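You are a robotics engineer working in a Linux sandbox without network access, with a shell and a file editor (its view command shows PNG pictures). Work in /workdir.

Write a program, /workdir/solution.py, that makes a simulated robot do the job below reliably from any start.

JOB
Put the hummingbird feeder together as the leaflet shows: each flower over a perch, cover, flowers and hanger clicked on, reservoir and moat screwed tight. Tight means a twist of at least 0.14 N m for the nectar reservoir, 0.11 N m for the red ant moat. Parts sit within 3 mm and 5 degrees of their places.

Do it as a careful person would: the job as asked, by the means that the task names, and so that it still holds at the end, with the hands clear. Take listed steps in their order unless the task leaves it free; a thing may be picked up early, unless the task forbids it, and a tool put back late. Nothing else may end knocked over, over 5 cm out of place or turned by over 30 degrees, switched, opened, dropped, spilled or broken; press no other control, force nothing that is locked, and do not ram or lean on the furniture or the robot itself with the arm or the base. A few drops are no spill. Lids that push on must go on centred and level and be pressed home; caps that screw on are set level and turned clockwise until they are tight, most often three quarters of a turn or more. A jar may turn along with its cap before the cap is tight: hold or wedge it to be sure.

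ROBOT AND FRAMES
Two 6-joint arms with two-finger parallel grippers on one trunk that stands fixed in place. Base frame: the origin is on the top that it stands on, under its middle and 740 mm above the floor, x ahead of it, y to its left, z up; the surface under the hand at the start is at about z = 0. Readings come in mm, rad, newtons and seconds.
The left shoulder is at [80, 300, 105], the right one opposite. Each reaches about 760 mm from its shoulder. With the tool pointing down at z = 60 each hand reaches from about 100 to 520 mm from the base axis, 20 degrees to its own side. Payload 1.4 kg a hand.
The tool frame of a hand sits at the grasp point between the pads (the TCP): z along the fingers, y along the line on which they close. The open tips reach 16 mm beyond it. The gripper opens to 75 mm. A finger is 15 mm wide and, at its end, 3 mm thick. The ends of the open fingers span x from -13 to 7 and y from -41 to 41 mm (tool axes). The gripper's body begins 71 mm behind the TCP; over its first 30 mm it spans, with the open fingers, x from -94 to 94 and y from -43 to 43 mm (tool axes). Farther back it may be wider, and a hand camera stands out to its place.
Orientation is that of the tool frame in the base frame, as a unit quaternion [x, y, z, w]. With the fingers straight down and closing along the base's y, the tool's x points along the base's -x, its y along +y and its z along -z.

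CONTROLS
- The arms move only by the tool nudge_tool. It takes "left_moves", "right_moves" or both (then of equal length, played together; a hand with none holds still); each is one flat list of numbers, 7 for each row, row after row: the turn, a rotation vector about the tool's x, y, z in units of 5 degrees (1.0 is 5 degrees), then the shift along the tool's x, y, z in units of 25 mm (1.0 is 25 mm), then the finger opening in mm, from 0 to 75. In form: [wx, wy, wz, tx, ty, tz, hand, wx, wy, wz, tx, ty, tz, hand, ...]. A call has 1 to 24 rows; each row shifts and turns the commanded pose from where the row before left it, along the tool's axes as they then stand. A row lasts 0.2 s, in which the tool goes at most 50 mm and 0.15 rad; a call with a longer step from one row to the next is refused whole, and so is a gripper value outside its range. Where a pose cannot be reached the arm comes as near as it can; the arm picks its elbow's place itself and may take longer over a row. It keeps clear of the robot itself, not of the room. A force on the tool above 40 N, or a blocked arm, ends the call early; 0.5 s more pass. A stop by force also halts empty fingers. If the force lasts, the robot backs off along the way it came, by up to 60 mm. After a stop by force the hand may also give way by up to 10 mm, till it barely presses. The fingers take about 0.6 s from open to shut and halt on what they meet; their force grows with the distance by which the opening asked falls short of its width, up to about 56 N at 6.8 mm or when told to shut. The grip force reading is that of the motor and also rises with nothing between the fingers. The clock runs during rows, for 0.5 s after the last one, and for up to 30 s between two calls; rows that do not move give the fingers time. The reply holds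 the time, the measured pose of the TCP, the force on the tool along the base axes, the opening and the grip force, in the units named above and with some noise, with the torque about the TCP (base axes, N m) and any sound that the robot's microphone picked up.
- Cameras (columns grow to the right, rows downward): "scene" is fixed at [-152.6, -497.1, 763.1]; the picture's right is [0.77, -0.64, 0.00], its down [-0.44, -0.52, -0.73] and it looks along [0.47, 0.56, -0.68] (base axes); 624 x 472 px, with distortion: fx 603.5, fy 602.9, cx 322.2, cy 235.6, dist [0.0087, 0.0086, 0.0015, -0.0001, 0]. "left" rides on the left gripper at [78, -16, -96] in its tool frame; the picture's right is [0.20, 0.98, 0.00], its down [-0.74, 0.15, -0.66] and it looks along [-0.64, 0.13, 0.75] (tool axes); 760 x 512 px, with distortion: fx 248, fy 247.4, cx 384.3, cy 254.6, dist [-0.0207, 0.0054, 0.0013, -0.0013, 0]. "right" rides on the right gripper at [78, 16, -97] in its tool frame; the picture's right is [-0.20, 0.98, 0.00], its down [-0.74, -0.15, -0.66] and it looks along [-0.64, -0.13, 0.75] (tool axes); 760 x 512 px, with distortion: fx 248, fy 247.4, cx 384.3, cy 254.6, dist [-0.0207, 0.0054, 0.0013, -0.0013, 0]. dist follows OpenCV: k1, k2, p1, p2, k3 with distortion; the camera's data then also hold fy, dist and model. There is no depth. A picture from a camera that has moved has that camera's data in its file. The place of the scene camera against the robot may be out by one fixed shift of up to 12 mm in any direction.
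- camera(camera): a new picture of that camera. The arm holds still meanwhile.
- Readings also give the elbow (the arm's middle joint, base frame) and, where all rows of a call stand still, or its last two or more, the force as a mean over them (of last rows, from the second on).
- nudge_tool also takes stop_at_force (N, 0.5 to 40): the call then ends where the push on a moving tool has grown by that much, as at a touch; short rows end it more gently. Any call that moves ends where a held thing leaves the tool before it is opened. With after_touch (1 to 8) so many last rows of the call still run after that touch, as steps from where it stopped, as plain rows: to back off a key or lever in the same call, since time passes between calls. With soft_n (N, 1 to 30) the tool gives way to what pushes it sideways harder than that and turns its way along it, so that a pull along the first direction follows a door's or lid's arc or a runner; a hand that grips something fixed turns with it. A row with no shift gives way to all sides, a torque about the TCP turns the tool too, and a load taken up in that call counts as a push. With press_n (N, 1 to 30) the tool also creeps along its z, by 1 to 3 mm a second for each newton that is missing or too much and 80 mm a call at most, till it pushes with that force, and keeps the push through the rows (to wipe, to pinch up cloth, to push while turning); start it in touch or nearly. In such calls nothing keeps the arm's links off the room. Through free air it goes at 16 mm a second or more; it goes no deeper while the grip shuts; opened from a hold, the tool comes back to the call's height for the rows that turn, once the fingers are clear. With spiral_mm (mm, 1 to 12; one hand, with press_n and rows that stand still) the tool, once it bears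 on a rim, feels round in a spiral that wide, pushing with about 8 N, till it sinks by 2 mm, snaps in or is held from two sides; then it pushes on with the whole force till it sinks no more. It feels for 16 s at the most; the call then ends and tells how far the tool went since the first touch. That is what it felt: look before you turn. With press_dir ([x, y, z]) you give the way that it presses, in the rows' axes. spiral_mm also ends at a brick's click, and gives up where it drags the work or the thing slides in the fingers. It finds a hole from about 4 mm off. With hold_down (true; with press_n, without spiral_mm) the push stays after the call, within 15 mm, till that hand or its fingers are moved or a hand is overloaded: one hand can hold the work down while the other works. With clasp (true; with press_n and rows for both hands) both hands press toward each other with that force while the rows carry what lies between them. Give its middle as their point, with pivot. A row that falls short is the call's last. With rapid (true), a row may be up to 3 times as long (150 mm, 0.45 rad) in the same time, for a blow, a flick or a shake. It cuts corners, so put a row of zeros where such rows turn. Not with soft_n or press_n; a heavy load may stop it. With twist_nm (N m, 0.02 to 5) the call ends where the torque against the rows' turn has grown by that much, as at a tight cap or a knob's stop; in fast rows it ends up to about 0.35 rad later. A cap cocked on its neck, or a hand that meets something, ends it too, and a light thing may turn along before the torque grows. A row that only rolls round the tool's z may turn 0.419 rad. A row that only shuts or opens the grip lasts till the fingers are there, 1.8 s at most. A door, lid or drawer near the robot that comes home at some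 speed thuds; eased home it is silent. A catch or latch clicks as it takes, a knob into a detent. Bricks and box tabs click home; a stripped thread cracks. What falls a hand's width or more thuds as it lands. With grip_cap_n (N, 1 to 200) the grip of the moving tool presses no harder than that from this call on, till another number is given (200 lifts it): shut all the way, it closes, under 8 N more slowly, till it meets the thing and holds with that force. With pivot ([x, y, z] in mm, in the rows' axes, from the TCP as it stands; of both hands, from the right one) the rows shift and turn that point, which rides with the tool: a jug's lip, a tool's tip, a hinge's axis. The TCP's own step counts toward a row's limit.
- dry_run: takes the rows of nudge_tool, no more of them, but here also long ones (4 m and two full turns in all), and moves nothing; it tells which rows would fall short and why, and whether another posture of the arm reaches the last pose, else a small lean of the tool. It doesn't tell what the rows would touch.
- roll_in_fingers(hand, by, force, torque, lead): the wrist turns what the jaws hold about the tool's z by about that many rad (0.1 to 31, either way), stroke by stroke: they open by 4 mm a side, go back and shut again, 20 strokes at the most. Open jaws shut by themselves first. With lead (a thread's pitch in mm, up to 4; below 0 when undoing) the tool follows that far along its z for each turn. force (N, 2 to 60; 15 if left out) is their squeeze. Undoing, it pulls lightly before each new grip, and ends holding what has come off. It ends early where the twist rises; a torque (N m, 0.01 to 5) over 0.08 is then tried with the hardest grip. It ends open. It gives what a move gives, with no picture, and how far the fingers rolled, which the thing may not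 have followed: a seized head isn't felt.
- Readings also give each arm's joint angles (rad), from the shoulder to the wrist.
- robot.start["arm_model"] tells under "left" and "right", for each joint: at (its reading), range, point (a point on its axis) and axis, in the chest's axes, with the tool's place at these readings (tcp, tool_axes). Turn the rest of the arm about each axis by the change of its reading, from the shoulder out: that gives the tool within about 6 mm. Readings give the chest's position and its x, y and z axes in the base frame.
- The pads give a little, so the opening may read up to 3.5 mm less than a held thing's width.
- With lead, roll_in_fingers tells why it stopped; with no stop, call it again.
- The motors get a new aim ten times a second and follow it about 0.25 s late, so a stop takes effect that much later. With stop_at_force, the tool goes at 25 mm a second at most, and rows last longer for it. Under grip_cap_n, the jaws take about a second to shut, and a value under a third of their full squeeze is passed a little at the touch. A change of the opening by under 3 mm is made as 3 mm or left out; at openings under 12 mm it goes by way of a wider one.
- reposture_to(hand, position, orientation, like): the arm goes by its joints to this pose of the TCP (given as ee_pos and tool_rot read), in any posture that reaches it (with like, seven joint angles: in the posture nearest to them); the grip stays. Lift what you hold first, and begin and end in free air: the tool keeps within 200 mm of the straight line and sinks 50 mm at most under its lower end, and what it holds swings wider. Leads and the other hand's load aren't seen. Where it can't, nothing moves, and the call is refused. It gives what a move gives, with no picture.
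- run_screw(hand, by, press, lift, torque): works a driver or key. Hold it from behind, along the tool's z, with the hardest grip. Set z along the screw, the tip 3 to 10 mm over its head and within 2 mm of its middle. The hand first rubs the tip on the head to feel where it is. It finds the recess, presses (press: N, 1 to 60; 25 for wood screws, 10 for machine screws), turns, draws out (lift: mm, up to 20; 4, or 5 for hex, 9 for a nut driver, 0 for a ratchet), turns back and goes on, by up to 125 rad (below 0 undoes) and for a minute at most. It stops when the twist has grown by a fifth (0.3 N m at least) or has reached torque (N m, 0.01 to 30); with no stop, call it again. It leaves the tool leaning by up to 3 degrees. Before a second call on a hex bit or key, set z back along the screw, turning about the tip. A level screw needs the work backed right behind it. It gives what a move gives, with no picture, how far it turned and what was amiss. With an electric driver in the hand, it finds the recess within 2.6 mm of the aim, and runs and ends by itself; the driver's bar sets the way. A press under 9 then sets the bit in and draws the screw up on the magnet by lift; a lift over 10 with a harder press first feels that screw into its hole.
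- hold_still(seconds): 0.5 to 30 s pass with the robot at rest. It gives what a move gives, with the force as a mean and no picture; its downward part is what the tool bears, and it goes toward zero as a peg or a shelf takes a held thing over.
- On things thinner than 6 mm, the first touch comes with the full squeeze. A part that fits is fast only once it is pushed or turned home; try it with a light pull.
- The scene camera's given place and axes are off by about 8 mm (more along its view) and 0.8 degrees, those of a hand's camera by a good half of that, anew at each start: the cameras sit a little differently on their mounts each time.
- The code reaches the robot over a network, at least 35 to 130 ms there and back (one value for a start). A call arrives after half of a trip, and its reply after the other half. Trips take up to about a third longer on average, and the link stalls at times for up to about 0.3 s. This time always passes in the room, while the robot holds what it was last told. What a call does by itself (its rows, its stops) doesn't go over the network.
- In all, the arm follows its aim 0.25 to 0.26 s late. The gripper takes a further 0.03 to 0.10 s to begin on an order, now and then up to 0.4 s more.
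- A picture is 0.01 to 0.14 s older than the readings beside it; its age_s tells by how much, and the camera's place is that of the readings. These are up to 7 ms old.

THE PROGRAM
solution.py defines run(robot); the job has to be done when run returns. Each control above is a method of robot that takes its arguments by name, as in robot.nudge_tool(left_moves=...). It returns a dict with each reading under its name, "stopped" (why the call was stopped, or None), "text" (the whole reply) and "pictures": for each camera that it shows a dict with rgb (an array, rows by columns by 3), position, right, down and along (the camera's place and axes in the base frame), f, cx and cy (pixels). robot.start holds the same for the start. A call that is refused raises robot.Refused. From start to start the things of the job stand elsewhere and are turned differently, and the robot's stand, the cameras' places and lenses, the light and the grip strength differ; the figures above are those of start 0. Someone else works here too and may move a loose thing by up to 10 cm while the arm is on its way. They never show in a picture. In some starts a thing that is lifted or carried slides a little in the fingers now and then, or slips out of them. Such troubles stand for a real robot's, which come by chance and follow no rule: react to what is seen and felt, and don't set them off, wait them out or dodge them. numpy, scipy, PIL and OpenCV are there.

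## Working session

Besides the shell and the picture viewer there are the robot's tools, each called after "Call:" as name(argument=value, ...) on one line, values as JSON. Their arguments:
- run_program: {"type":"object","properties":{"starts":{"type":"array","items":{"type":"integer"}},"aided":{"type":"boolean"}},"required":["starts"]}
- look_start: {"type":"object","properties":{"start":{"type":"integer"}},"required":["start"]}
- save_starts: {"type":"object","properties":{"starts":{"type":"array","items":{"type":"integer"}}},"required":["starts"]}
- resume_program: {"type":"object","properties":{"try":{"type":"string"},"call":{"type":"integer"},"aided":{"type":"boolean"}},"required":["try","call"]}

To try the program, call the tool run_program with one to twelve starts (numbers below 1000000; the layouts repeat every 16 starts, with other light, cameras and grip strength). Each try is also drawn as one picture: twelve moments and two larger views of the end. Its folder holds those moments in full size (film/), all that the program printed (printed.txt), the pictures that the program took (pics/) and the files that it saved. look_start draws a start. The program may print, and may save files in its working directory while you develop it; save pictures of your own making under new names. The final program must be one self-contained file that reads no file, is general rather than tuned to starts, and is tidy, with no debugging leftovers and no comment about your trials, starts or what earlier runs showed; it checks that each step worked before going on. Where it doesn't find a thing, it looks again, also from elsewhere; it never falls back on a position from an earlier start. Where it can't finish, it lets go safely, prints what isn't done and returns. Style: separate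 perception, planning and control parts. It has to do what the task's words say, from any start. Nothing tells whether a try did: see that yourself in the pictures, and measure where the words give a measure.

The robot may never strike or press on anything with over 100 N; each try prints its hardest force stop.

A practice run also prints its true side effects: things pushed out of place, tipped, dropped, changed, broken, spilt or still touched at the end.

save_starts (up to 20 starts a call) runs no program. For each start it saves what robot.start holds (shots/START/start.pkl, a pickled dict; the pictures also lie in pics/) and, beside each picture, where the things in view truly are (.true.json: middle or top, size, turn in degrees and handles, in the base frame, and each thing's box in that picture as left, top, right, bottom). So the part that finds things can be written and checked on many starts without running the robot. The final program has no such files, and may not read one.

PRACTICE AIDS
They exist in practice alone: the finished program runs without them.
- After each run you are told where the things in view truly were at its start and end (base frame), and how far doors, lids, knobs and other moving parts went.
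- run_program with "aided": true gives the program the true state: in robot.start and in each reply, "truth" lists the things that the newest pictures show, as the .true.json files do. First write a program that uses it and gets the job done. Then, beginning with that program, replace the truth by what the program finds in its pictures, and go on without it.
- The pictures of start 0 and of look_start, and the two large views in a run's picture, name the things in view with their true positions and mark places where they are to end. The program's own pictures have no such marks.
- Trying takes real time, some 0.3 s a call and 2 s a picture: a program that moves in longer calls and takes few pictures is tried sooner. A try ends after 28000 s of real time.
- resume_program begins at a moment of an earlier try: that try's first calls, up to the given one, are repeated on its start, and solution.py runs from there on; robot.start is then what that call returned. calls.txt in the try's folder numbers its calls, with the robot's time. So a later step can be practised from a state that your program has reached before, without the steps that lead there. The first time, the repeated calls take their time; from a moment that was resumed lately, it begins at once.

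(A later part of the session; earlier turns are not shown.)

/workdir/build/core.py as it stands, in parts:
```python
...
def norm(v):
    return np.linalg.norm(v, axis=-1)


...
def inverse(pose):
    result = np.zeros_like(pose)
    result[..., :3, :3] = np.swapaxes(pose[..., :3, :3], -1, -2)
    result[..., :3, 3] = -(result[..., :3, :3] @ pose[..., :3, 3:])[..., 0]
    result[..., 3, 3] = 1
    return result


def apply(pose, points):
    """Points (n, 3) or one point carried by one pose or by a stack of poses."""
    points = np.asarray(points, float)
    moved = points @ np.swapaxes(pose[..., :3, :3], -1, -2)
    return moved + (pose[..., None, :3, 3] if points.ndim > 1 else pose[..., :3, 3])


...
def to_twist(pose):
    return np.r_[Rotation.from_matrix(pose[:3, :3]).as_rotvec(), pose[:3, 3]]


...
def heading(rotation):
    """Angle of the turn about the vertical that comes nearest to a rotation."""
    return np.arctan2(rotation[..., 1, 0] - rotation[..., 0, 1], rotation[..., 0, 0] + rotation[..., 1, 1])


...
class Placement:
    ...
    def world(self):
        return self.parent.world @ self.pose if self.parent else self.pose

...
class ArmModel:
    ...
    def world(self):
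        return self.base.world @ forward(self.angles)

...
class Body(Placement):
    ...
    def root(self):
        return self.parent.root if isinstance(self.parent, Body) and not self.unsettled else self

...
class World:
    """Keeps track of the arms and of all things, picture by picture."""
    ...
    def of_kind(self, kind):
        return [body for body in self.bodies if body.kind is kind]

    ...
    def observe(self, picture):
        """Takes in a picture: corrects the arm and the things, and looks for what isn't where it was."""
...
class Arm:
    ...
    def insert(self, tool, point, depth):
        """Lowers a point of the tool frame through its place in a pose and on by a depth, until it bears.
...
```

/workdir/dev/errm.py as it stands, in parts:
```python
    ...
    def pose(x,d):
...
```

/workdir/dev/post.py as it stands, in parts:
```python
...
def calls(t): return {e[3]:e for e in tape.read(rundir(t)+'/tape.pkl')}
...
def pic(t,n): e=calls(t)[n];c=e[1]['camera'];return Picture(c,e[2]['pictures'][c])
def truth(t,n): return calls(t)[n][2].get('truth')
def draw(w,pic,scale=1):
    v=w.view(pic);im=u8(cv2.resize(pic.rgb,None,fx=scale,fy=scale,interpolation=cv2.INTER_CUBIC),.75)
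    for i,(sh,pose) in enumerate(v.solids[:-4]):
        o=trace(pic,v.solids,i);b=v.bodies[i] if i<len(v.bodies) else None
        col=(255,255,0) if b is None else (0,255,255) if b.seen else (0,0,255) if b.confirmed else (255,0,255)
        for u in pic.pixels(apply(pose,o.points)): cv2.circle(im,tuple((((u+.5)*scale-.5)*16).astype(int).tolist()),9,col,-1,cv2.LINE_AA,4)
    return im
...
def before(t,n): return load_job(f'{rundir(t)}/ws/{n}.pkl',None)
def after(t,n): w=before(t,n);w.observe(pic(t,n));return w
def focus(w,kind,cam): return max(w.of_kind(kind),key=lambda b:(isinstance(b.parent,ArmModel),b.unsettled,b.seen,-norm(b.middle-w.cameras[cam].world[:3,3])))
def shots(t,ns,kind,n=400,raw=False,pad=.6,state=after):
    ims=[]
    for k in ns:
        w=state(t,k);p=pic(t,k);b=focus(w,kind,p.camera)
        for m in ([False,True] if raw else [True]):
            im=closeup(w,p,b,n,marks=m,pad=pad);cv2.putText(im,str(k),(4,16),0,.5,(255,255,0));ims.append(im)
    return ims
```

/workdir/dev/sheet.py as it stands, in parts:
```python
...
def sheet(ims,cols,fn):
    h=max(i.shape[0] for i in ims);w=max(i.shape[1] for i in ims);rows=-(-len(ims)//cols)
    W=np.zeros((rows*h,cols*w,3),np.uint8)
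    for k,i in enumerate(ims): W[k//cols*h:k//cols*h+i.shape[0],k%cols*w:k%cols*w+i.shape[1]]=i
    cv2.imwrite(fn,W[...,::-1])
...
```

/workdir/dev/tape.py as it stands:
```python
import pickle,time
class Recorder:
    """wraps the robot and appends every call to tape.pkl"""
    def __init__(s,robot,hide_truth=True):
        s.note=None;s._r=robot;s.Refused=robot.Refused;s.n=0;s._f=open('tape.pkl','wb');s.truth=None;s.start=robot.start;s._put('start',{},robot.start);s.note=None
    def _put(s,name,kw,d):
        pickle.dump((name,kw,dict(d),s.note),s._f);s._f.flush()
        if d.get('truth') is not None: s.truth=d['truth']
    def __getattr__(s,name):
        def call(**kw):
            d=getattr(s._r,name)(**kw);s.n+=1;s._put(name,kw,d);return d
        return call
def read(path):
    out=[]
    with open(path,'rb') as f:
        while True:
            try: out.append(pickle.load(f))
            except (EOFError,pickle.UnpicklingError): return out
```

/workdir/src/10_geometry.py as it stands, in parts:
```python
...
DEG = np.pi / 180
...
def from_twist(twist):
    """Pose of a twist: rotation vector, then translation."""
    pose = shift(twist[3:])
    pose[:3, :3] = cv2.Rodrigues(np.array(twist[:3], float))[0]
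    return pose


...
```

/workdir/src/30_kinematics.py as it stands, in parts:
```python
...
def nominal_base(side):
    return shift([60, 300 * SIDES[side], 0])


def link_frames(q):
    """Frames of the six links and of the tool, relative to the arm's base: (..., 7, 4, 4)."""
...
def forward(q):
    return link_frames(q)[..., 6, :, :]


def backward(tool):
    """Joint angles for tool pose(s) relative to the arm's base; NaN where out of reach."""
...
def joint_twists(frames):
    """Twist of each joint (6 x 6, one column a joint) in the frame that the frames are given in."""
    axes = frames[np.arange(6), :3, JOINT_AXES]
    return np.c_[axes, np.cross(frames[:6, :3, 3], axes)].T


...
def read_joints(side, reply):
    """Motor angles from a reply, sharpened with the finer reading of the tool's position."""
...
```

View /tmp/s.png

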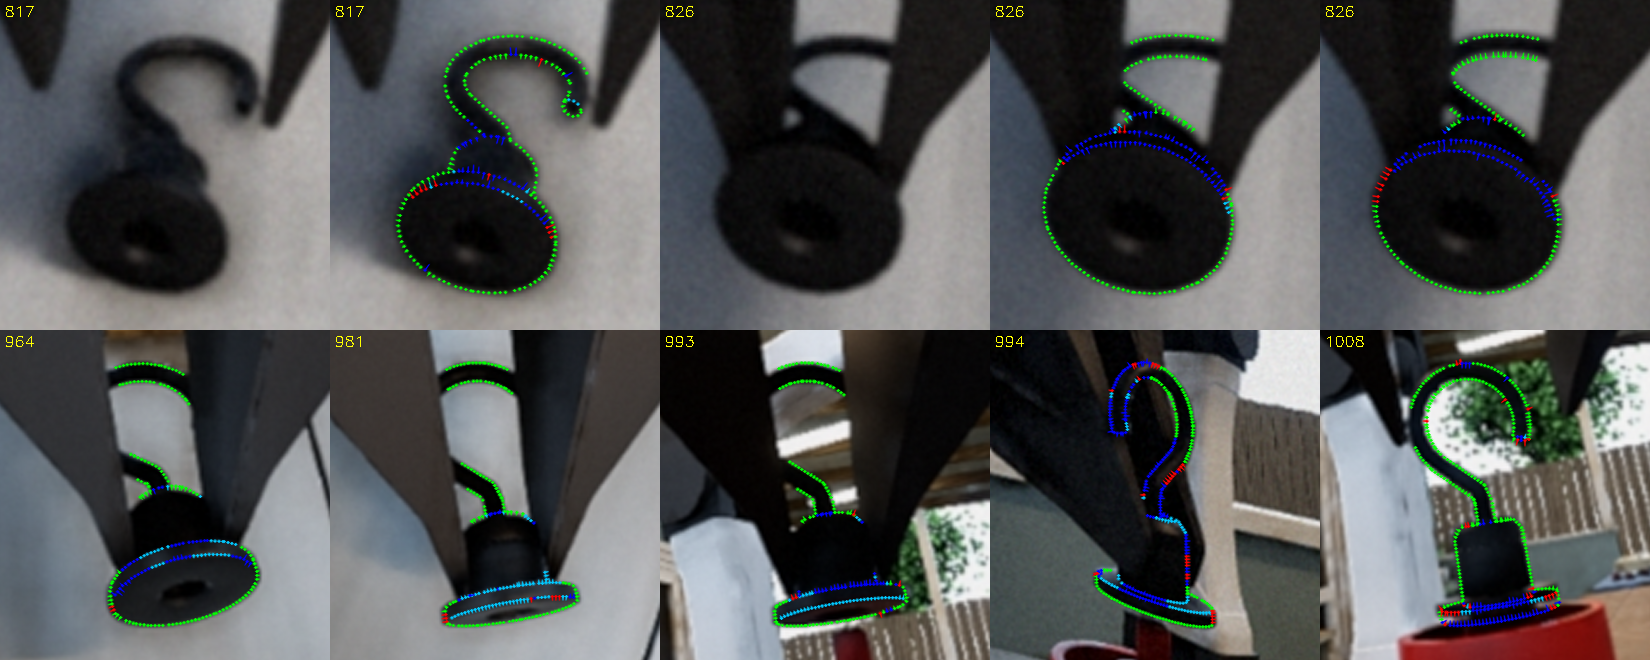

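```bash
cd /workdir; cat > /usr/local/bin/pp <<'E' 2>/dev/null || true
#!/bin/bash
E
cat > /workdir/dev/pp <<'E'
#!/bin/bash
# runs stdin with post.py loaded
export OMP_NUM_THREADS=1; cd /workdir/dev; { echo "import sys;sys.path.insert(0,'/workdir/dev')"; echo "from post import *"; cat; } > /tmp/pp_$$.py; python3 /tmp/pp_$$.py; rm /tmp/pp_$$.py
E
chmod +x dev/pp; rm -f /usr/local/bin/pp /tmp/s.png; dev/pp <<'E'
t='050_start3'
ims=[]
for n in (117,133,142,166):
    w=after(t,n);p=pic(t,n);im=draw(w,p,1)
    ims.append(im)
sheet(ims,2,'/tmp/s.png')
E
```

```text
bash: /usr/local/bin/pp: No such file or directory
```

View /tmp/s.png

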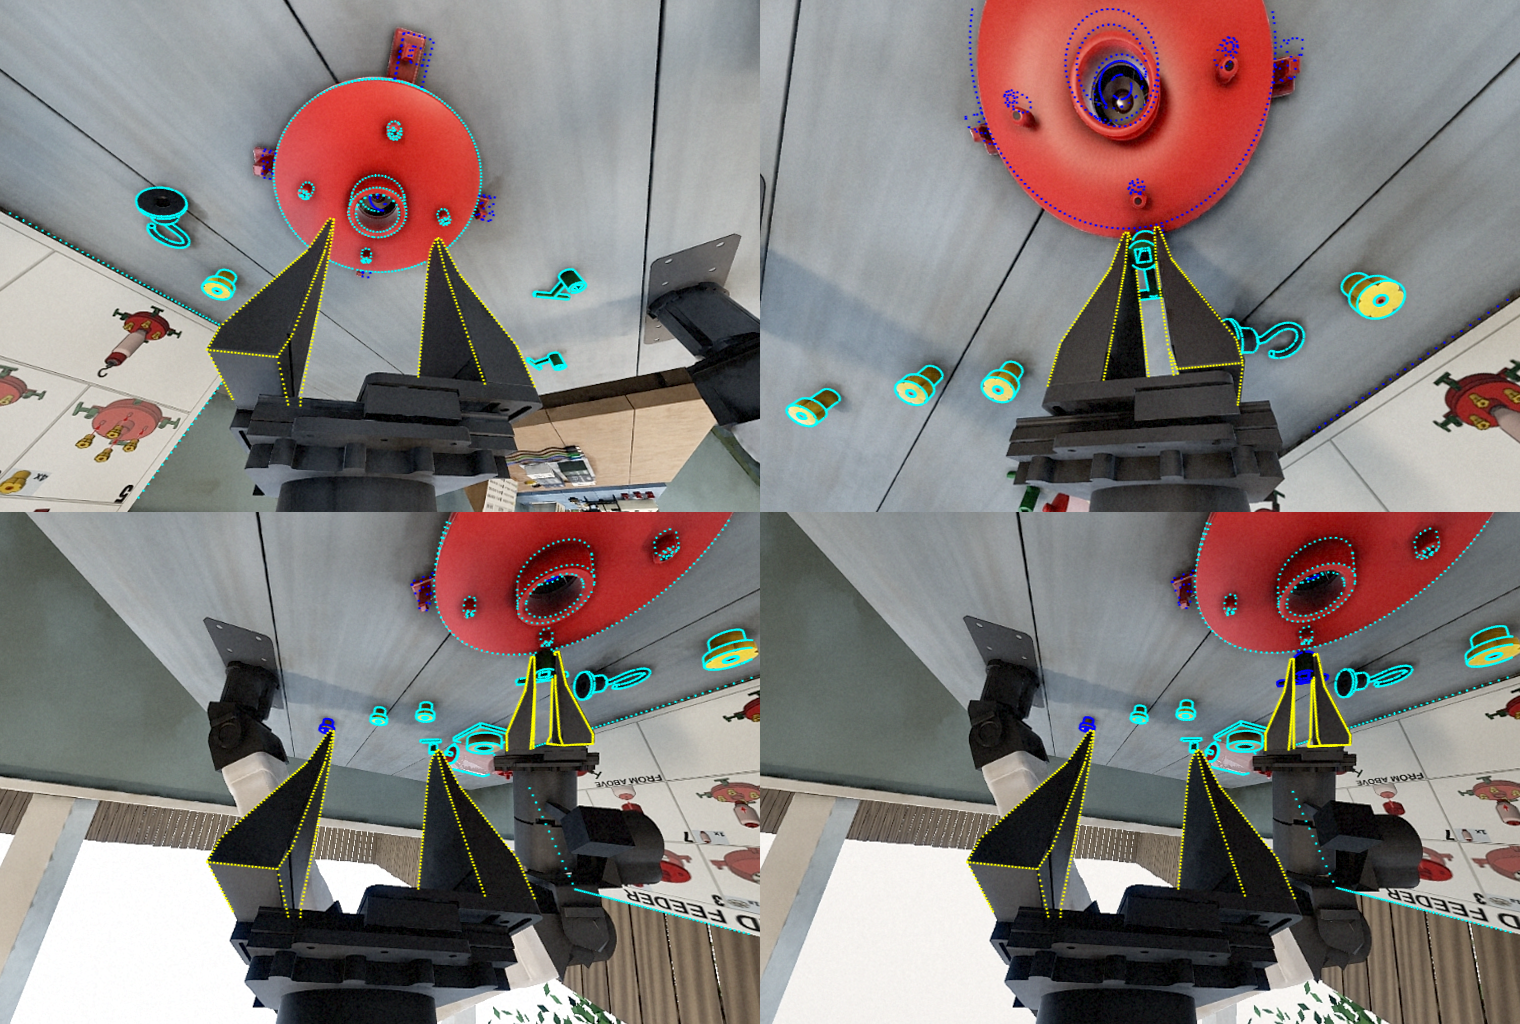

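```bash
cd /workdir; dev/pp <<'E'
t='050_start3'
ims=shots(t,(127,133,139,150,157,162,165,173,183,189),PERCH,320,raw=True)
sheet(ims,6,'/tmp/s.png')
for n in (127,133,139,144,147,150,157,159,162,165,173,175,183,189):
    w=after(t,n);b=focus(w,PERCH,'right');tr=[x for x in truth(t,n) if x['name']=='green perch']
    x=min(tr,key=lambda x:norm(np.array(x['centre'])-b.middle))
    print(n,b.seen,b.pose[:3,3].round(1),(to_twist(b.pose@inverse(after(t,127).of_kind(PERCH)[0].pose) )[:3]/DEG).round(1) if 0 else b.world[:3,2].round(3)*57.3,round(heading(inverse(w.feeder.world)@b.world)/DEG,1),{k:v for k,v in x.items() if k not in('name','box')})
E
```

```text
127 True [-5.4 -0.1 18.1] [-1.  -0.1 57.3] -4.7 {'centre': [312.0, -529.0, 44.0], 'size': [43.0, 44.0, 19.0], 'yaw': 40.0, 'tilt': 0, 'foot_top_z': [34.0, 53.0]}
133 True [-5.6 -0.1 18.1] [-0.4 -0.9 57.3] -90.6 {'centre': [347.0, -84.0, 39.0], 'size': [43.0, 44.0, 19.0], 'yaw': -46.0, 'tilt': 2, 'foot_top_z': [29.0, 50.0]}
139 True [-5.7 -0.1 18.1] [ 0.7 -0.7 57.3] -90.2 {'centre': [350.0, -82.0, 39.0], 'size': [43.0, 44.0, 19.0], 'yaw': -45.0, 'tilt': 2, 'foot_top_z': [28.0, 49.0]}
144 True [-5.1 -0.  17.5] [ 0.2 -1.1 57.3] -90.2 {'centre': [350.0, -82.0, 39.0], 'size': [43.0, 44.0, 19.0], 'yaw': -44.0, 'tilt': 2, 'foot_top_z': [29.0, 49.0]}
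147 True [-4.8  0.  17.3] [ 0.2 -1.4 57.3] -89.9 {'centre': [351.0, -84.0, 39.0], 'size': [43.0, 44.0, 19.0], 'yaw': -44.0, 'tilt': 1, 'foot_top_z': [29.0, 49.0]}
150 True [-4.6  0.  17.1] [-0.2 -1.7 57.3] -89.9 {'centre': [351.0, -85.0, 39.0], 'size': [43.0, 44.0, 19.0], 'yaw': -44.0, 'tilt': 2, 'foot_top_z': [29.0, 49.0]}
157 True [-6.2 -0.3 18.5] [-2.8  4.4 57.1] -90.0 {'centre': [362.0, -93.0, 33.0], 'size': [43.0, 44.0, 19.0], 'yaw': -45.0, 'tilt': 4, 'foot_top_z': [22.0, 44.0]}
159 True [-5.9 -0.1 18.3] [-2.3  1.1 57.2] -89.9 {'centre': [358.0, -92.0, 32.0], 'size': [43.0, 44.0, 19.0], 'yaw': -44.0, 'tilt': 2, 'foot_top_z': [22.0, 43.0]}
162 True [-4.6  0.2 17. ] [-1.7 -0.1 57.3] -89.9 {'centre': [357.0, -90.0, 35.0], 'size': [43.0, 44.0, 19.0], 'yaw': -44.0, 'tilt': 2, 'foot_top_z': [24.0, 45.0]}
165 False [-6.9  0.5 18.1] [-0.6 -0.5 57.3] -89.9 {'centre': [354.0, -87.0, 40.0], 'size': [43.0, 44.0, 19.0], 'yaw': -44.0, 'tilt': 1, 'foot_top_z': [30.0, 49.0]}
173 False [-6.9  0.4 18.1] [ 0.3 -0.2 57.3] -89.8 {'centre': [353.0, -87.0, 41.0], 'size': [43.0, 44.0, 19.0], 'yaw': -44.0, 'tilt': 1, 'foot_top_z': [32.0, 51.0]}
175 False [-6.9  0.4 18.1] [-0.6 -0.6 57.3] -89.9 {'centre': [352.0, -88.0, 38.0], 'size': [43.0, 44.0, 19.0], 'yaw': -44.0, 'tilt': 1, 'foot_top_z': [28.0, 48.0]}
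183 False [-6.9  0.4 18.1] [ 0.2 -0.2 57.3] -90.0 {'centre': [355.0, -87.0, 40.0], 'size': [43.0, 44.0, 19.0], 'yaw': -44.0, 'tilt': 1, 'foot_top_z': [31.0, 50.0]}
189 True [-5.2  0.1 17.6] [ 0.2 -0.  57.3] 135.0 {'centre': [134.0, 118.0, 47.0], 'size': [43.0, 44.0, 19.0], 'yaw': -180.0, 'tilt': 1, 'foot_top_z': [37.0, 57.0]}
```

View /tmp/s.png

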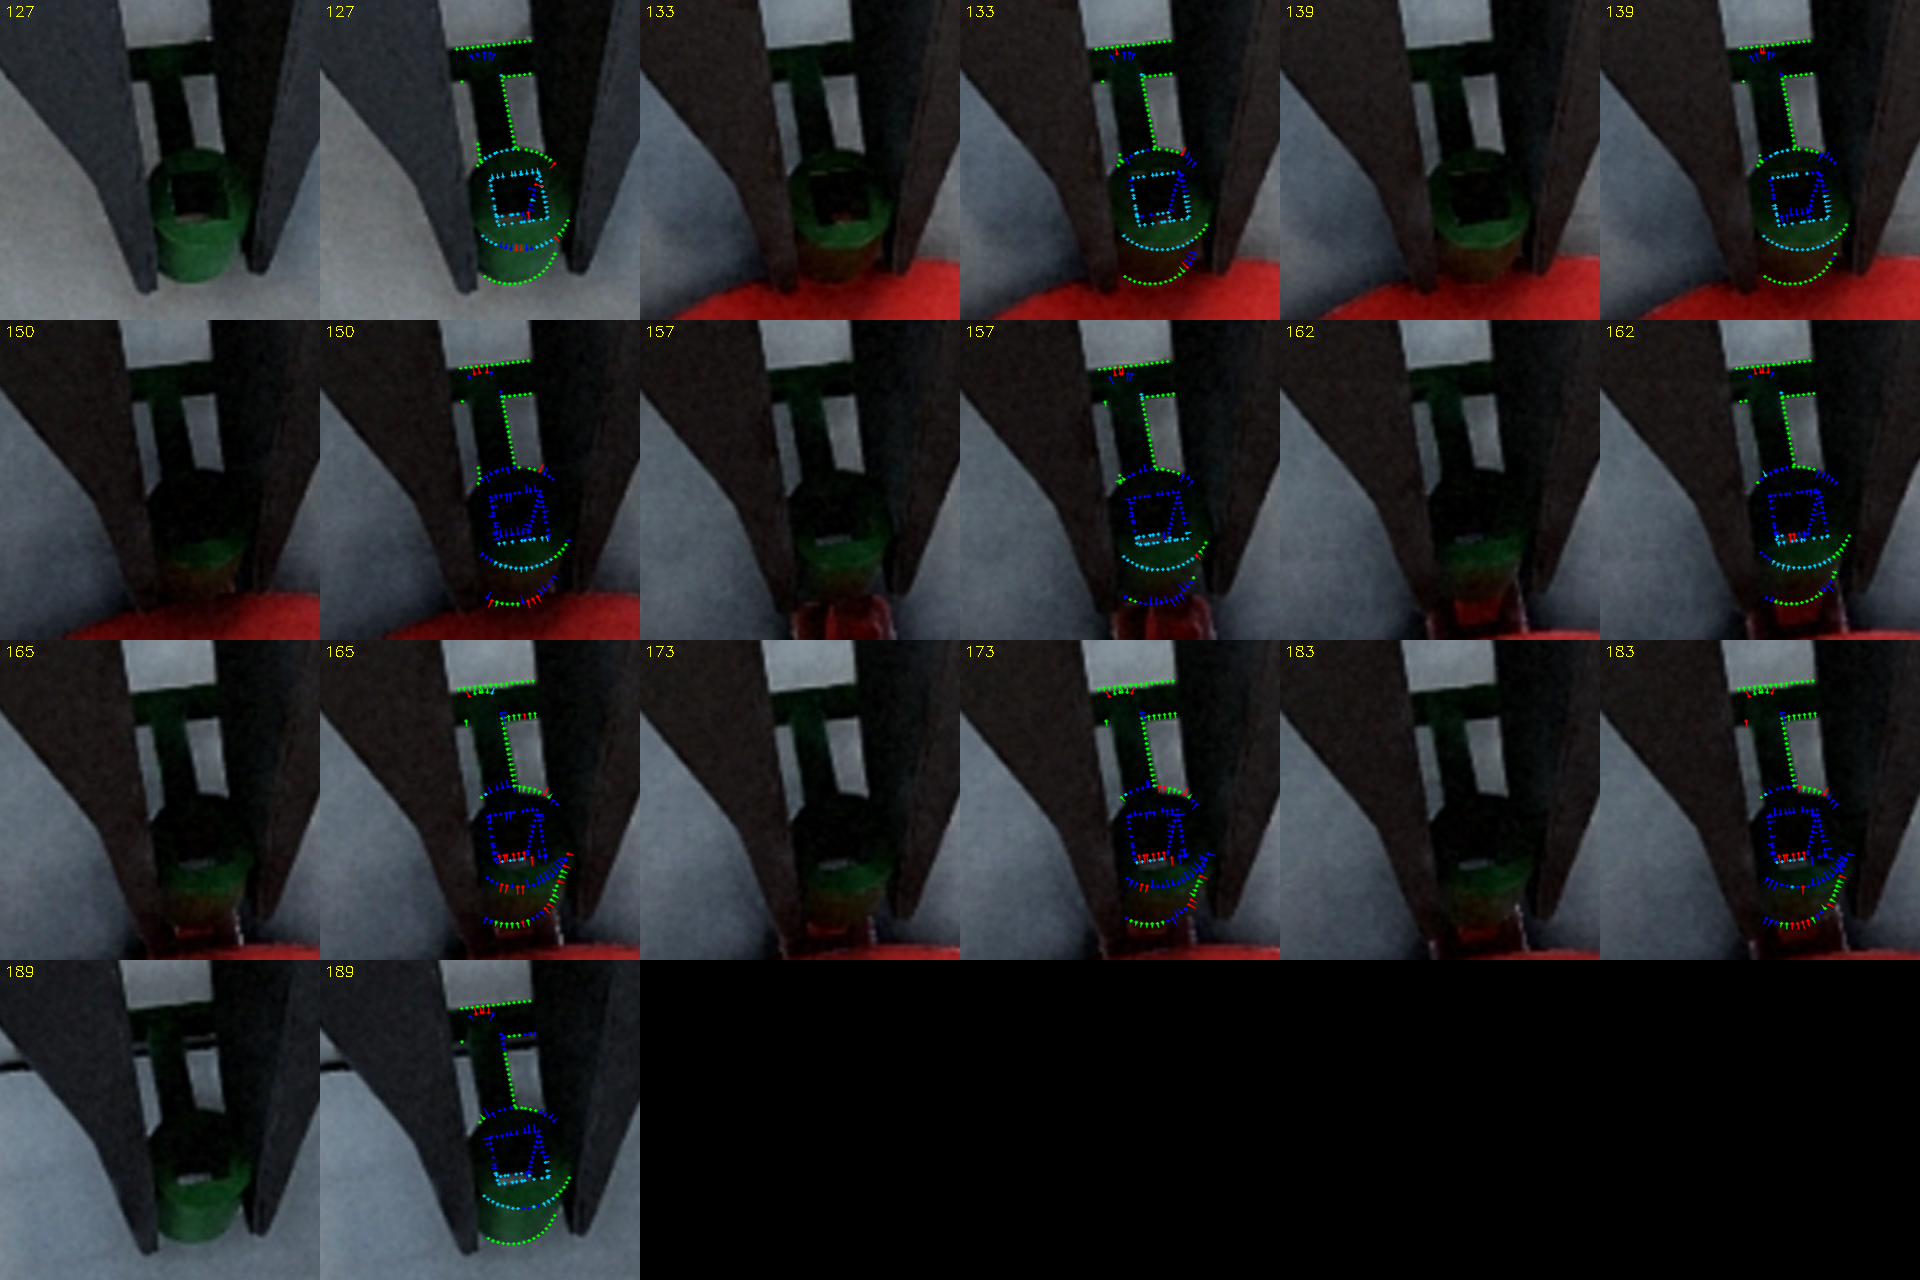

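```bash
cd /workdir; awk '$1>=133 && $1<=184' runs/050_start3/log.txt | cut -c1-120; dev/pp <<'E'
t='050_start3'
c=calls(t)
for n in list(range(150,158))+list(range(166,173)):
    name,kw,d,_=c[n]
    if name=='nudge_tool':
        rows=np.reshape(kw['right_moves'],(-1,7))
        print(n,d['right_ee_pos'],(rows[:,:3].sum(0)*5).round(2),(rows[:,3:6].sum(0)*25).round(2),{k:v for k,v in kw.items() if 'moves' not in k},np.array(d['right_wrist_torque']),(np.array(d['right_joint angles'])/DEG).round(1))
print(c[154][2]['text'])
E
```

```text
 133    285  LOOK right 0.7s flo5 flo5 flo4 perH[ 4.3 -4.5 -1. ] flo4 han5
 134    287    . r 3r F[-2.6 -2.8  4.4] Tz0.02 w14.7 z44.2
 135    288    . r 3r F[-1.4 -1.5  8.5] Tz0.00 w14.7 z43.5
 136    290    . r 4r F[ 1.4 -3.4 13.5] Tz0.00 w14.7 z42.6
 137    291    . r 4r F[ 4.7 -7.1 24.5] Tz-0.03 w14.7 z40.2
 138    293    . r 4r F[2.  0.2 6.8] Tz0.02 w14.7 z44.0
 139    293  LOOK right 0.7s lea flo5 flo5 flo4 perH[ 3.3 -4.1 -1.6] flo4 han5
 139    293  look_at_part(perch@[346. -80.  37.])
 140    298      . l 17r F[ 3.1 -1.3  0.9] Tz0.02 w58.2 z155.2
 141    302      . l 15r F[ 0.6  0.4 -1.2] Tz0.01 w58.2 z165.1
 141    302   travel() -> True 1.0s
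 142    302   LOOK left 0.7s lea flo5 flo4 perH[ 0.4 -1.6 -0.3] res6 dry4 covF flo4 han5 per6
 143    304    . r 4r F[-3.   0.9  5. ] Tz-0.05 w14.7 z43.9
 144    304  LOOK right 0.7s flo4 flo5 flo4 perH[ 0.6 -1.3 0.1] flo4 han5
 145    304  LOOK left 0.5s lea flo4 flo4 perH[ 0.1 -1.  0.9] res5 dry4 covF flo4 han5 per5
 146    307    . r 4r F[2.1 2.5 9.9] Tz-0.06 w14.7 z43.5
 147    307  LOOK right 0.9s lea flo4 flo4 flo4 perH[-0.7 0.2 0.6] covF flo4 han5
 148    307  LOOK left 0.6s lea flo4 flo4 perH[-0.7 0.2 0.8] res5 dry4 covF flo4 han5 per5
 149    310    . r 4r F[-0.3  3.8 10.2] Tz-0.02 w14.7 z43.1
 150    310  LOOK right 0.9s lea flo4 flo4 flo4 perH[-0.5 0.7 0.9] covF flo4 han5
 151    310  LOOK left 0.6s lea flo4 flo4 perH[0.1 0.3 0.8] res5 dry4 covF flo4 han5 per5
 152    313    . r 4r F[-2.1  0.4  9.5] Tz0.01 w14.7 z36.6
 153    314    . r 4r F[-0.4 -2.5 14.6] Tz0.06 w14.7 z36.0
 154    315    . r 3r F[ 1.5 -2.1 15.5] Tz0.01 w14.7 z35.6
 155    317    . r 4r F[ 4.6 -4.3 21.6] Tz0.02 w14.7 z34.5
 156    318    . r 5r F[-0.1  0.2  2.1] Tz0.02 w14.7 z38.2
 157    318  LOOK right 0.8s lea flo4 flo4 flo4 perH[-0.2 -0.1 -0.7] covF flo4 han5
 158    321    . r 5r F[2.6 1.3 0.4] Tz-0.02 w14.7 z38.0
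 159    321  LOOK right 0.8s lea flo4 flo4 flo4 perH[-0.2 -0.2 -0.1] covF flo4 han5
 160    321  LOOK left 0.6s lea flo4 flo4 perH[-0.7 0.5 1.7] res6 dry4 covF flo4 han5 per5
 161    324    . r 4r F[ 0.2 -0.5 -1.7] Tz-0.01 w14.7 z41.3
 162    324  LOOK right 0.8s lea flo4 flo4 flo4 perH[-1.  0.8 0.5] covF flo4 han5
 163    324  LOOK left 0.5s lea flo4 flo4 perH[ 0.6 -0.3 -1. ] res6 dry4 covF flo4 han5 per5
 164    326    . r 4r F[-1.3 -0.5 -1.9] Tz-0.01 w14.7 z46.1
 165    326  LOOK right 0.9s lea flo4 flo4 flo4 perH-[ 0.6 -0.6 -1.6] covF flo4 han5
 166    326  LOOK left 0.6s lea flo4 flo4 perH![ 0.6 -0.6 -1.7] res6 dry4 covF flo4 han5 per5
 167    329    . r 3r F[-0.5 -1.2  0.9] Tz-0.04 w14.7 z42.1
 168    330    . r 3r F[-1.8 -1.2 -0.3] Tz-0.02 w14.7 z41.3
 169    331    . r 3r F[-3.6 -1.3 -0.5] Tz-0.03 w14.7 z39.6
 170    333    . r 4r F[-0.1 -3.5  4.9] Tz-0.04 w14.7 z36.5
 171    334     . r 4r F[ 5.4 -2.4  9.1] Tz-0.03 w14.7 z35.3
 171    334  lower() -> 14.18 0.0s
 172    336    . r 5r F[ 0.9 -0.8 -1.3] Tz0.01 w14.7 z48.3
 173    336  LOOK right 0.9s lea flo4 flo4 flo4 perH-[ 1. -0.5 -0.6] covF flo4 han5
 174    338    . r 3r F[ 2.4  1.  -0.5] Tz-0.03 w14.7 z44.9
 175    338  LOOK right 0.9s lea flo4 flo4 flo4 perH-[ 1.1 -0.1 -0.7] covF flo4 han5
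 176    338  LOOK left 0.6s lea flo4 flo4 perH-[ 1.1 -0.1 -1.7] res6 dry4 covF flo4 han5 per4
 177    341    . r 3r F[-2.6 -0.7 -0.1] Tz0.02 w14.7 z44.4
 178    342    . r 3r F[-0.8 -0.1  0.7] Tz0.01 w14.7 z40.1
 179    343    . r 3r F[-1.5 -2.7 -0.2] Tz-0.03 w14.7 z39.8
 180    344    . r 4r F[-1.5 -1.6  3.1] Tz0.01 w14.7 z35.8
 181    346     . r 4r F[ 2.9 -3.   8.5] Tz0.00 w14.7 z34.5
 181    346  lower() -> 13.40 0.0s
 182    347    . r 5r F[ 0.6  0.3 -0.5] Tz0.02 w14.7 z47.2
 183    347  LOOK right 0.9s lea flo4 flo4 flo4 perH-[ 1.2 -0.4 -0.6] covF flo4 han5
 183    347  stow(perch@[353. -86.  39.])
 183    347   place() -> [right tilt20 at[143. 121.  19.] c0.1 b[] g6] 0.0s
 183    347   set_down(perch@[353. -86.  39.] [right tilt20 at[143. 121.  19.] c0.1 b[] g6])
 184    354       . l 22r F[ 2.  -0.2  2. ] Tz0.00 w58.2 z188.8
 184    354    travel() -> True 1.0s
152 [347.5, -83.0, 36.6] [ 0.6 -3.9  0.5] [-5.1  0.9  3.5] {'soft_n': 30} [0.1 0.1 0. ] [25.3 29.9  0.  90.4 65.  77.9 63.2]
153 [346.5, -81.7, 36.0] [-0.4  2.4  0.8] [6.8 1.8 2.1] {'soft_n': 30} [0.1 0.  0.1] [25.5 30.   0.  90.4 65.1 77.8 63.9]
154 [346.1, -81.5, 35.6] [-0.2  1.5  0.3] [2.4 0.7 1.3] {'soft_n': 30} [0.1 0.  0. ] [25.2 30.1  0.  90.6 64.9 76.9 63.9]
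155 [344.6, -79.6, 34.5] [ 1.2  1.2 -0. ] [3.2 0.5 4.4] {'soft_n': 30} [0. 0. 0.] [25.2 31.3  0.  89.6 66.1 76.  63.9]
156 [350.2, -82.2, 38.2] [-0.3 -0.1  0.4] [  2.   -1.1 -16.3] {'soft_n': 30} [0.1 0.  0. ] [25.3 31.2  0.  88.2 66.9 78.  64.3]
167 [339.9, -77.2, 42.1] [-0.1 -0.   0.2] [-3.5 -0.1  6.1] {'soft_n': 30} [-0.1  0.  -0. ] [24.7 30.4  0.  90.2 66.5 73.2 62.6]
168 [341.0, -75.5, 41.3] [-0.1 -0.1 -0.3] [0.4 2.5 0.4] {'soft_n': 30} [ 0.  0. -0.] [24.9 30.5  0.  90.2 66.1 73.2 62.6]
169 [340.2, -77.6, 39.6] [1.3 0.7 0.7] [-0.1 -3.7  1.3] {'soft_n': 30} [-0.  0. -0.] [24.6 31.1  0.  89.8 66.9 73.1 62.6]
170 [339.3, -75.7, 36.5] [ 0.7  0.3 -0.1] [-0.2  1.5  5.2] {'soft_n': 30} [-0.1 -0.1 -0. ] [24.9 31.9  0.  89.5 67.  73.1 62.6]
171 [340.2, -75.9, 35.3] [-0.9 -1.3 -0.3] [-3.8  0.3  2.7] {'soft_n': 30} [-0.1  0.  -0. ] [24.8 31.6  0.  90.  66.1 73.  62.5]
172 [340.0, -76.1, 48.3] [0.3 0.2 0.2] [  6.1  -1.2 -18.1] {'soft_n': 30} [ 0. -0.  0.] [24.8 31.   0.  88.  69.  73.1 62.5]
clock: 315.2
left_ee_pos: [204.5, -50.9, 166.1]
left_tool_rot: [0.619, 0.724, -0.206, 0.223]
left_wrist_force: [-0.9, 0.3, -0.5]
left_mean force: [0.24, 0.65, -0.22]
left_wrist_torque: [-0.03, 0.03, 0.02]
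left_grip_width: 58.2
left_grasp_force: 0.0
left_joint angles: [1.124, 0.037, 0.0, 1.696, 0.819, 1.382, -0.234]
left_elbow: [73.1, 273.1, 369.1]
right_ee_pos: [346.1, -81.5, 35.6]
right_tool_rot: [0.334, 0.934, 0.047, -0.115]
right_wrist_force: [1.5, -2.1, 15.5]
right_mean force: [0.77, -2.13, 15.4]
right_wrist_torque: [0.07, 0.04, 0.01]
right_grip_width: 14.7
right_grasp_force: 27.0
right_joint angles: [0.44, 0.525, 0.0, 1.581, 1.133, 1.342, 1.115]
right_elbow: [197.9, -235.1, 332.9]
right joints allow a turn about the tool's z of: [0.873, -3.316]
chest position: [-0.1, 0.0, 105.0]
chest axes: [[1.0, 0.0, 0.0002], [0.0, 1.0, 0.0], [-0.0002, 0.0, 1.0]]
```

```bash
cd /workdir; nproc; dev/pp <<'E'
t='050_start9'
c=calls(t)
cmd={s:nominal_base(s)@forward(read_joints(s,c[0][2])) for s in SIDES}
out=[]
for n in sorted(c):
    name,kw,d,_=c[n]
    if name!='nudge_tool': continue
    s='left' if 'left_moves' in kw else 'right'
    rows=np.reshape(kw[s+'_moves'],(-1,7))
    for r in rows: cmd[s]=cmd[s]@from_twist(r[:6]*ROW_UNITS) if 'from_twist' in globals() else None
    m=read_joints(s,d);aim=backward(inverse(nominal_base(s))@cmd[s])
    fr=nominal_base(s)@link_frames(m);F=np.array(d.get(s+'_mean force',d[s+'_wrist_force']));T=np.array(d[s+'_wrist_torque'])
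    tau=-joint_twists(fr).T@np.r_[np.cross(fr[6,:3,3],F)/1000+T,F/1000]
    out.append(np.r_[n,s=='left',(aim-m)/DEG,tau,F[2],'soft_n' in kw])
out=np.array(out);np.set_printoptions(precision=2)
for side in (0,1):
    o=out[out[:,1]==side];d=np.diff(o,axis=0);ok=(d[:,0]==1)&(o[1:,-1]==0)&(abs(d[:,2:8]).max(1)<6)
    for j in range(6):
        x,y=d[ok,8+j],d[ok,2+j];k=(x@y)/(x@x);print(side,j,'K',round(1/(k*DEG),1),'res',np.median(abs(y-k*x)).round(3),np.percentile(abs(y-k*x),95).round(3),'sd',y.std().round(2))
print(out[100:125,[0,2,3,4,5,6,7]]-np.c_[np.zeros(25),out[100:125,8:14]/STIFFNESS/DEG])
E
grep -n "^def " src/10_geometry.py | tr '\n' ' ' | cut -c1-1500
```

```text
2
0 0 K -301.2 res 0.048 0.295 sd 0.14
0 1 K 496.0 res 0.103 0.508 sd 0.24
0 2 K 2671.6 res 0.157 0.546 sd 0.29
0 3 K 266.4 res 0.196 1.661 sd 0.78
0 4 K 14.6 res 0.25 0.587 sd 0.52
0 5 K -462.0 res 0.091 0.35 sd 0.19
1 0 K -50596.0 res 0.087 0.23 sd 0.12
1 1 K 543.8 res 0.12 0.515 sd 0.25
1 2 K 686.4 res 0.154 0.48 sd 0.25
1 3 K 245.4 res 0.363 1.436 sd 0.76
1 4 K 18.7 res 0.245 0.848 sd 0.61
1 5 K 19.0 res 0.224 0.649 sd 0.46
[[141.    -0.19   0.42  -0.01   4.7    0.48  -0.24]
 [143.    -0.2    0.14   0.13  -0.33   0.14   0.15]
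 [144.    -0.11   0.03   0.47   3.43   0.42  -0.18]
 [145.    -0.16  -0.31   0.29   0.77   0.1   -0.54]
 [147.    -0.08   0.15  -0.09  -0.64  -0.21   0.15]
 [149.    -0.15  -0.28   0.09  -3.26   0.64  -0.42]
 [151.    -0.13  -0.05  -0.25  -2.51   0.61  -0.33]
 [153.    -0.1    0.47  -0.22   4.46   0.17   0.89]
 [154.    -0.28   0.07   0.13   3.06   0.07   0.53]
 [155.    -0.21   0.06  -0.37  -2.07   0.05  -0.34]
 [156.    -0.13   0.46  -0.31   3.97   0.3    0.79]
 [157.    -0.23   0.01   0.32  -0.06  -0.18   0.53]
 [158.    -0.25   0.01   0.44  -0.46  -0.38   0.53]
 [159.    -0.24  -0.32   0.05  -0.1   -0.15  -0.1 ]
 [161.    -0.1    0.8   -0.73   4.13   0.39  -0.31]
 [163.    -0.13  -0.22   0.03  -4.1    0.04  -0.45]
 [166.    -0.33   0.16   0.1    2.66  -0.     0.82]
 [167.    -0.27   0.13   0.15   0.18  -0.26   0.3 ]
 [168.    -0.3    0.05   0.18   3.22  -0.29   0.71]
 [169.    -0.35   0.44  -0.25   0.57  -0.2    0.18]
 [170.    -0.23   0.09   0.15  -0.28   0.89   0.13]
 [171.    -0.18   0.15   0.12  -0.17   0.02   0.17]
 [172.    -0.21   0.04   0.16  -0.32   0.35   0.21]
 [173.    -0.19  -0.21   0.02  -1.56   0.68  -0.13]
 [174.    -0.17  -0.16  -0.16  -1.79   0.09  -0.57]]
10:def norm(v): 14:def wrap(angle, period=2 * np.pi): 18:def shift(offset): 26:def spin(angle, axis=Z): 36:def raised(pose, height): 40:def turned(pose, angle, centre): 45:def inverse(pose): 53:def apply(pose, points): 60:def from_twist(twist): 67:def to_twist(pose): 71:def adjoint(pose): 79:def between(start, end, share): 83:def alike(a, b, distance, angle): 89:def heading(rotation): 94:def angle_between(a, b): 98:def tool_down(yaw, pitch): 103:def lattice(*axes): 108:def circle(count, radius=1.0): 113:def loft(rings): 126:def level(outline, z): 130:def lathe(profile, sides): 135:def box(xs, ys,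 zs): 140:def wire(path, radius, sides=12): 148:def placed(pose, piece): 
```

```bash
cd /workdir; grep -n "def colour_search" -A32 src/45_search.py; grep -n "def fit_outlines" -A48 src/40_edges.py; dev/pp <<'E'
t='050_start3'
for n in (129,133,139):
    w=before(t,n);p=pic(t,n)
    fg=World.fit_group
    def g(self,view,root,members,motion=np.eye(4)):
        f=fg(self,view,root,members,motion)
        if root is self.feeder: print(n,[m.kind.name for m in members],f.support.round(2),(apply(motion,root.middle)-root.middle).round(1),round(heading(motion)/DEG,1),[m.absent for m in members])
        return f
    World.fit_group=g;w.observe(p);World.fit_group=fg
E
```

```text
232:def colour_search(view, things, pivot, spread, free_depths, random):
233-    """The motion about a pivot that lays things (kind, pose) best on their colours.
234-
235-    The motion is drawn from twists with the given spread, in ever narrower rounds.
236-    """
237-    clouds = []
238-    for kind, pose in things:
239-        samples = kind.shape.samples(round(kind.shape.radius / 6, 1))
240-        samples = samples[random.permutation(len(samples))[:60]]
241-        clouds.append((apply(inverse(pivot) @ pose, samples), kind.colour_at(samples)))
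242-    elite = np.zeros((1, 6))
243-    for narrowing in (1, 0.3, 0.1, 0.03):
244-        twists = elite[random.integers(len(elite), size=2500)] + random.normal(size=(2500, 6)) * spread * narrowing
245-        motions = shift(twists[:, 3:])
246-        motions[:, :3, :3] = Rotation.from_rotvec(twists[:, :3]).as_matrix()
247-        scores = -0.01 * norm(twists / (spread + 1e-9)) ** 2
248-        for cloud, colours in clouds:
249-            points = apply(pivot @ motions, cloud)
250-            pixels, shown = view.pixels(points), view.unhidden(points, free_depths)
251-            matching = sum(sample(view.evidence[colour], pixels) * (colours == colour) for colour in set(colours))
252-            scores += ((matching * shown).sum(1) + 4) / (shown.sum(1) + 8)
253-        order = np.argsort(-scores)
254-        elite = twists[order[:25]]
255-    return pivot @ motions[order[0]] @ inverse(pivot)
129 ['cover', 'baffle'] [0.3 0.3] [0. 0. 0.] 0.0 [np.False_, np.False_]
129 ['cover', 'baffle'] [1.  0.2] [ 0.6 -4.6  0. ] 0.3 [np.False_, np.False_]
129 ['cover', 'baffle'] [0.2 0. ] [-3.9 88.2  0. ] -69.7 [np.False_, np.False_]
133 ['cover', 'baffle'] [0.1 0.4] [0. 0. 0.] 0.0 [np.False_, np.False_]
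133 ['cover', 'baffle'] [1.  0.2] [ 4.6 -5.2  0. ] 0.6 [np.False_, np.False_]
133 ['cover', 'baffle'] [0.1 0. ] [-36.8  71.6   0. ] -85.9 [np.False_, np.False_]
139 ['cover', 'baffle'] [0.2 0.1] [0. 0. 0.] 0.0 [np.False_, np.False_]
139 ['cover', 'baffle'] [1.  0.2] [ 4.5 -6.5  0. ] 3.0 [np.False_, np.False_]
139 ['cover', 'baffle'] [0. 0.] [-42.6  63.7   0. ] 27.2 [np.False_, np.False_]
```

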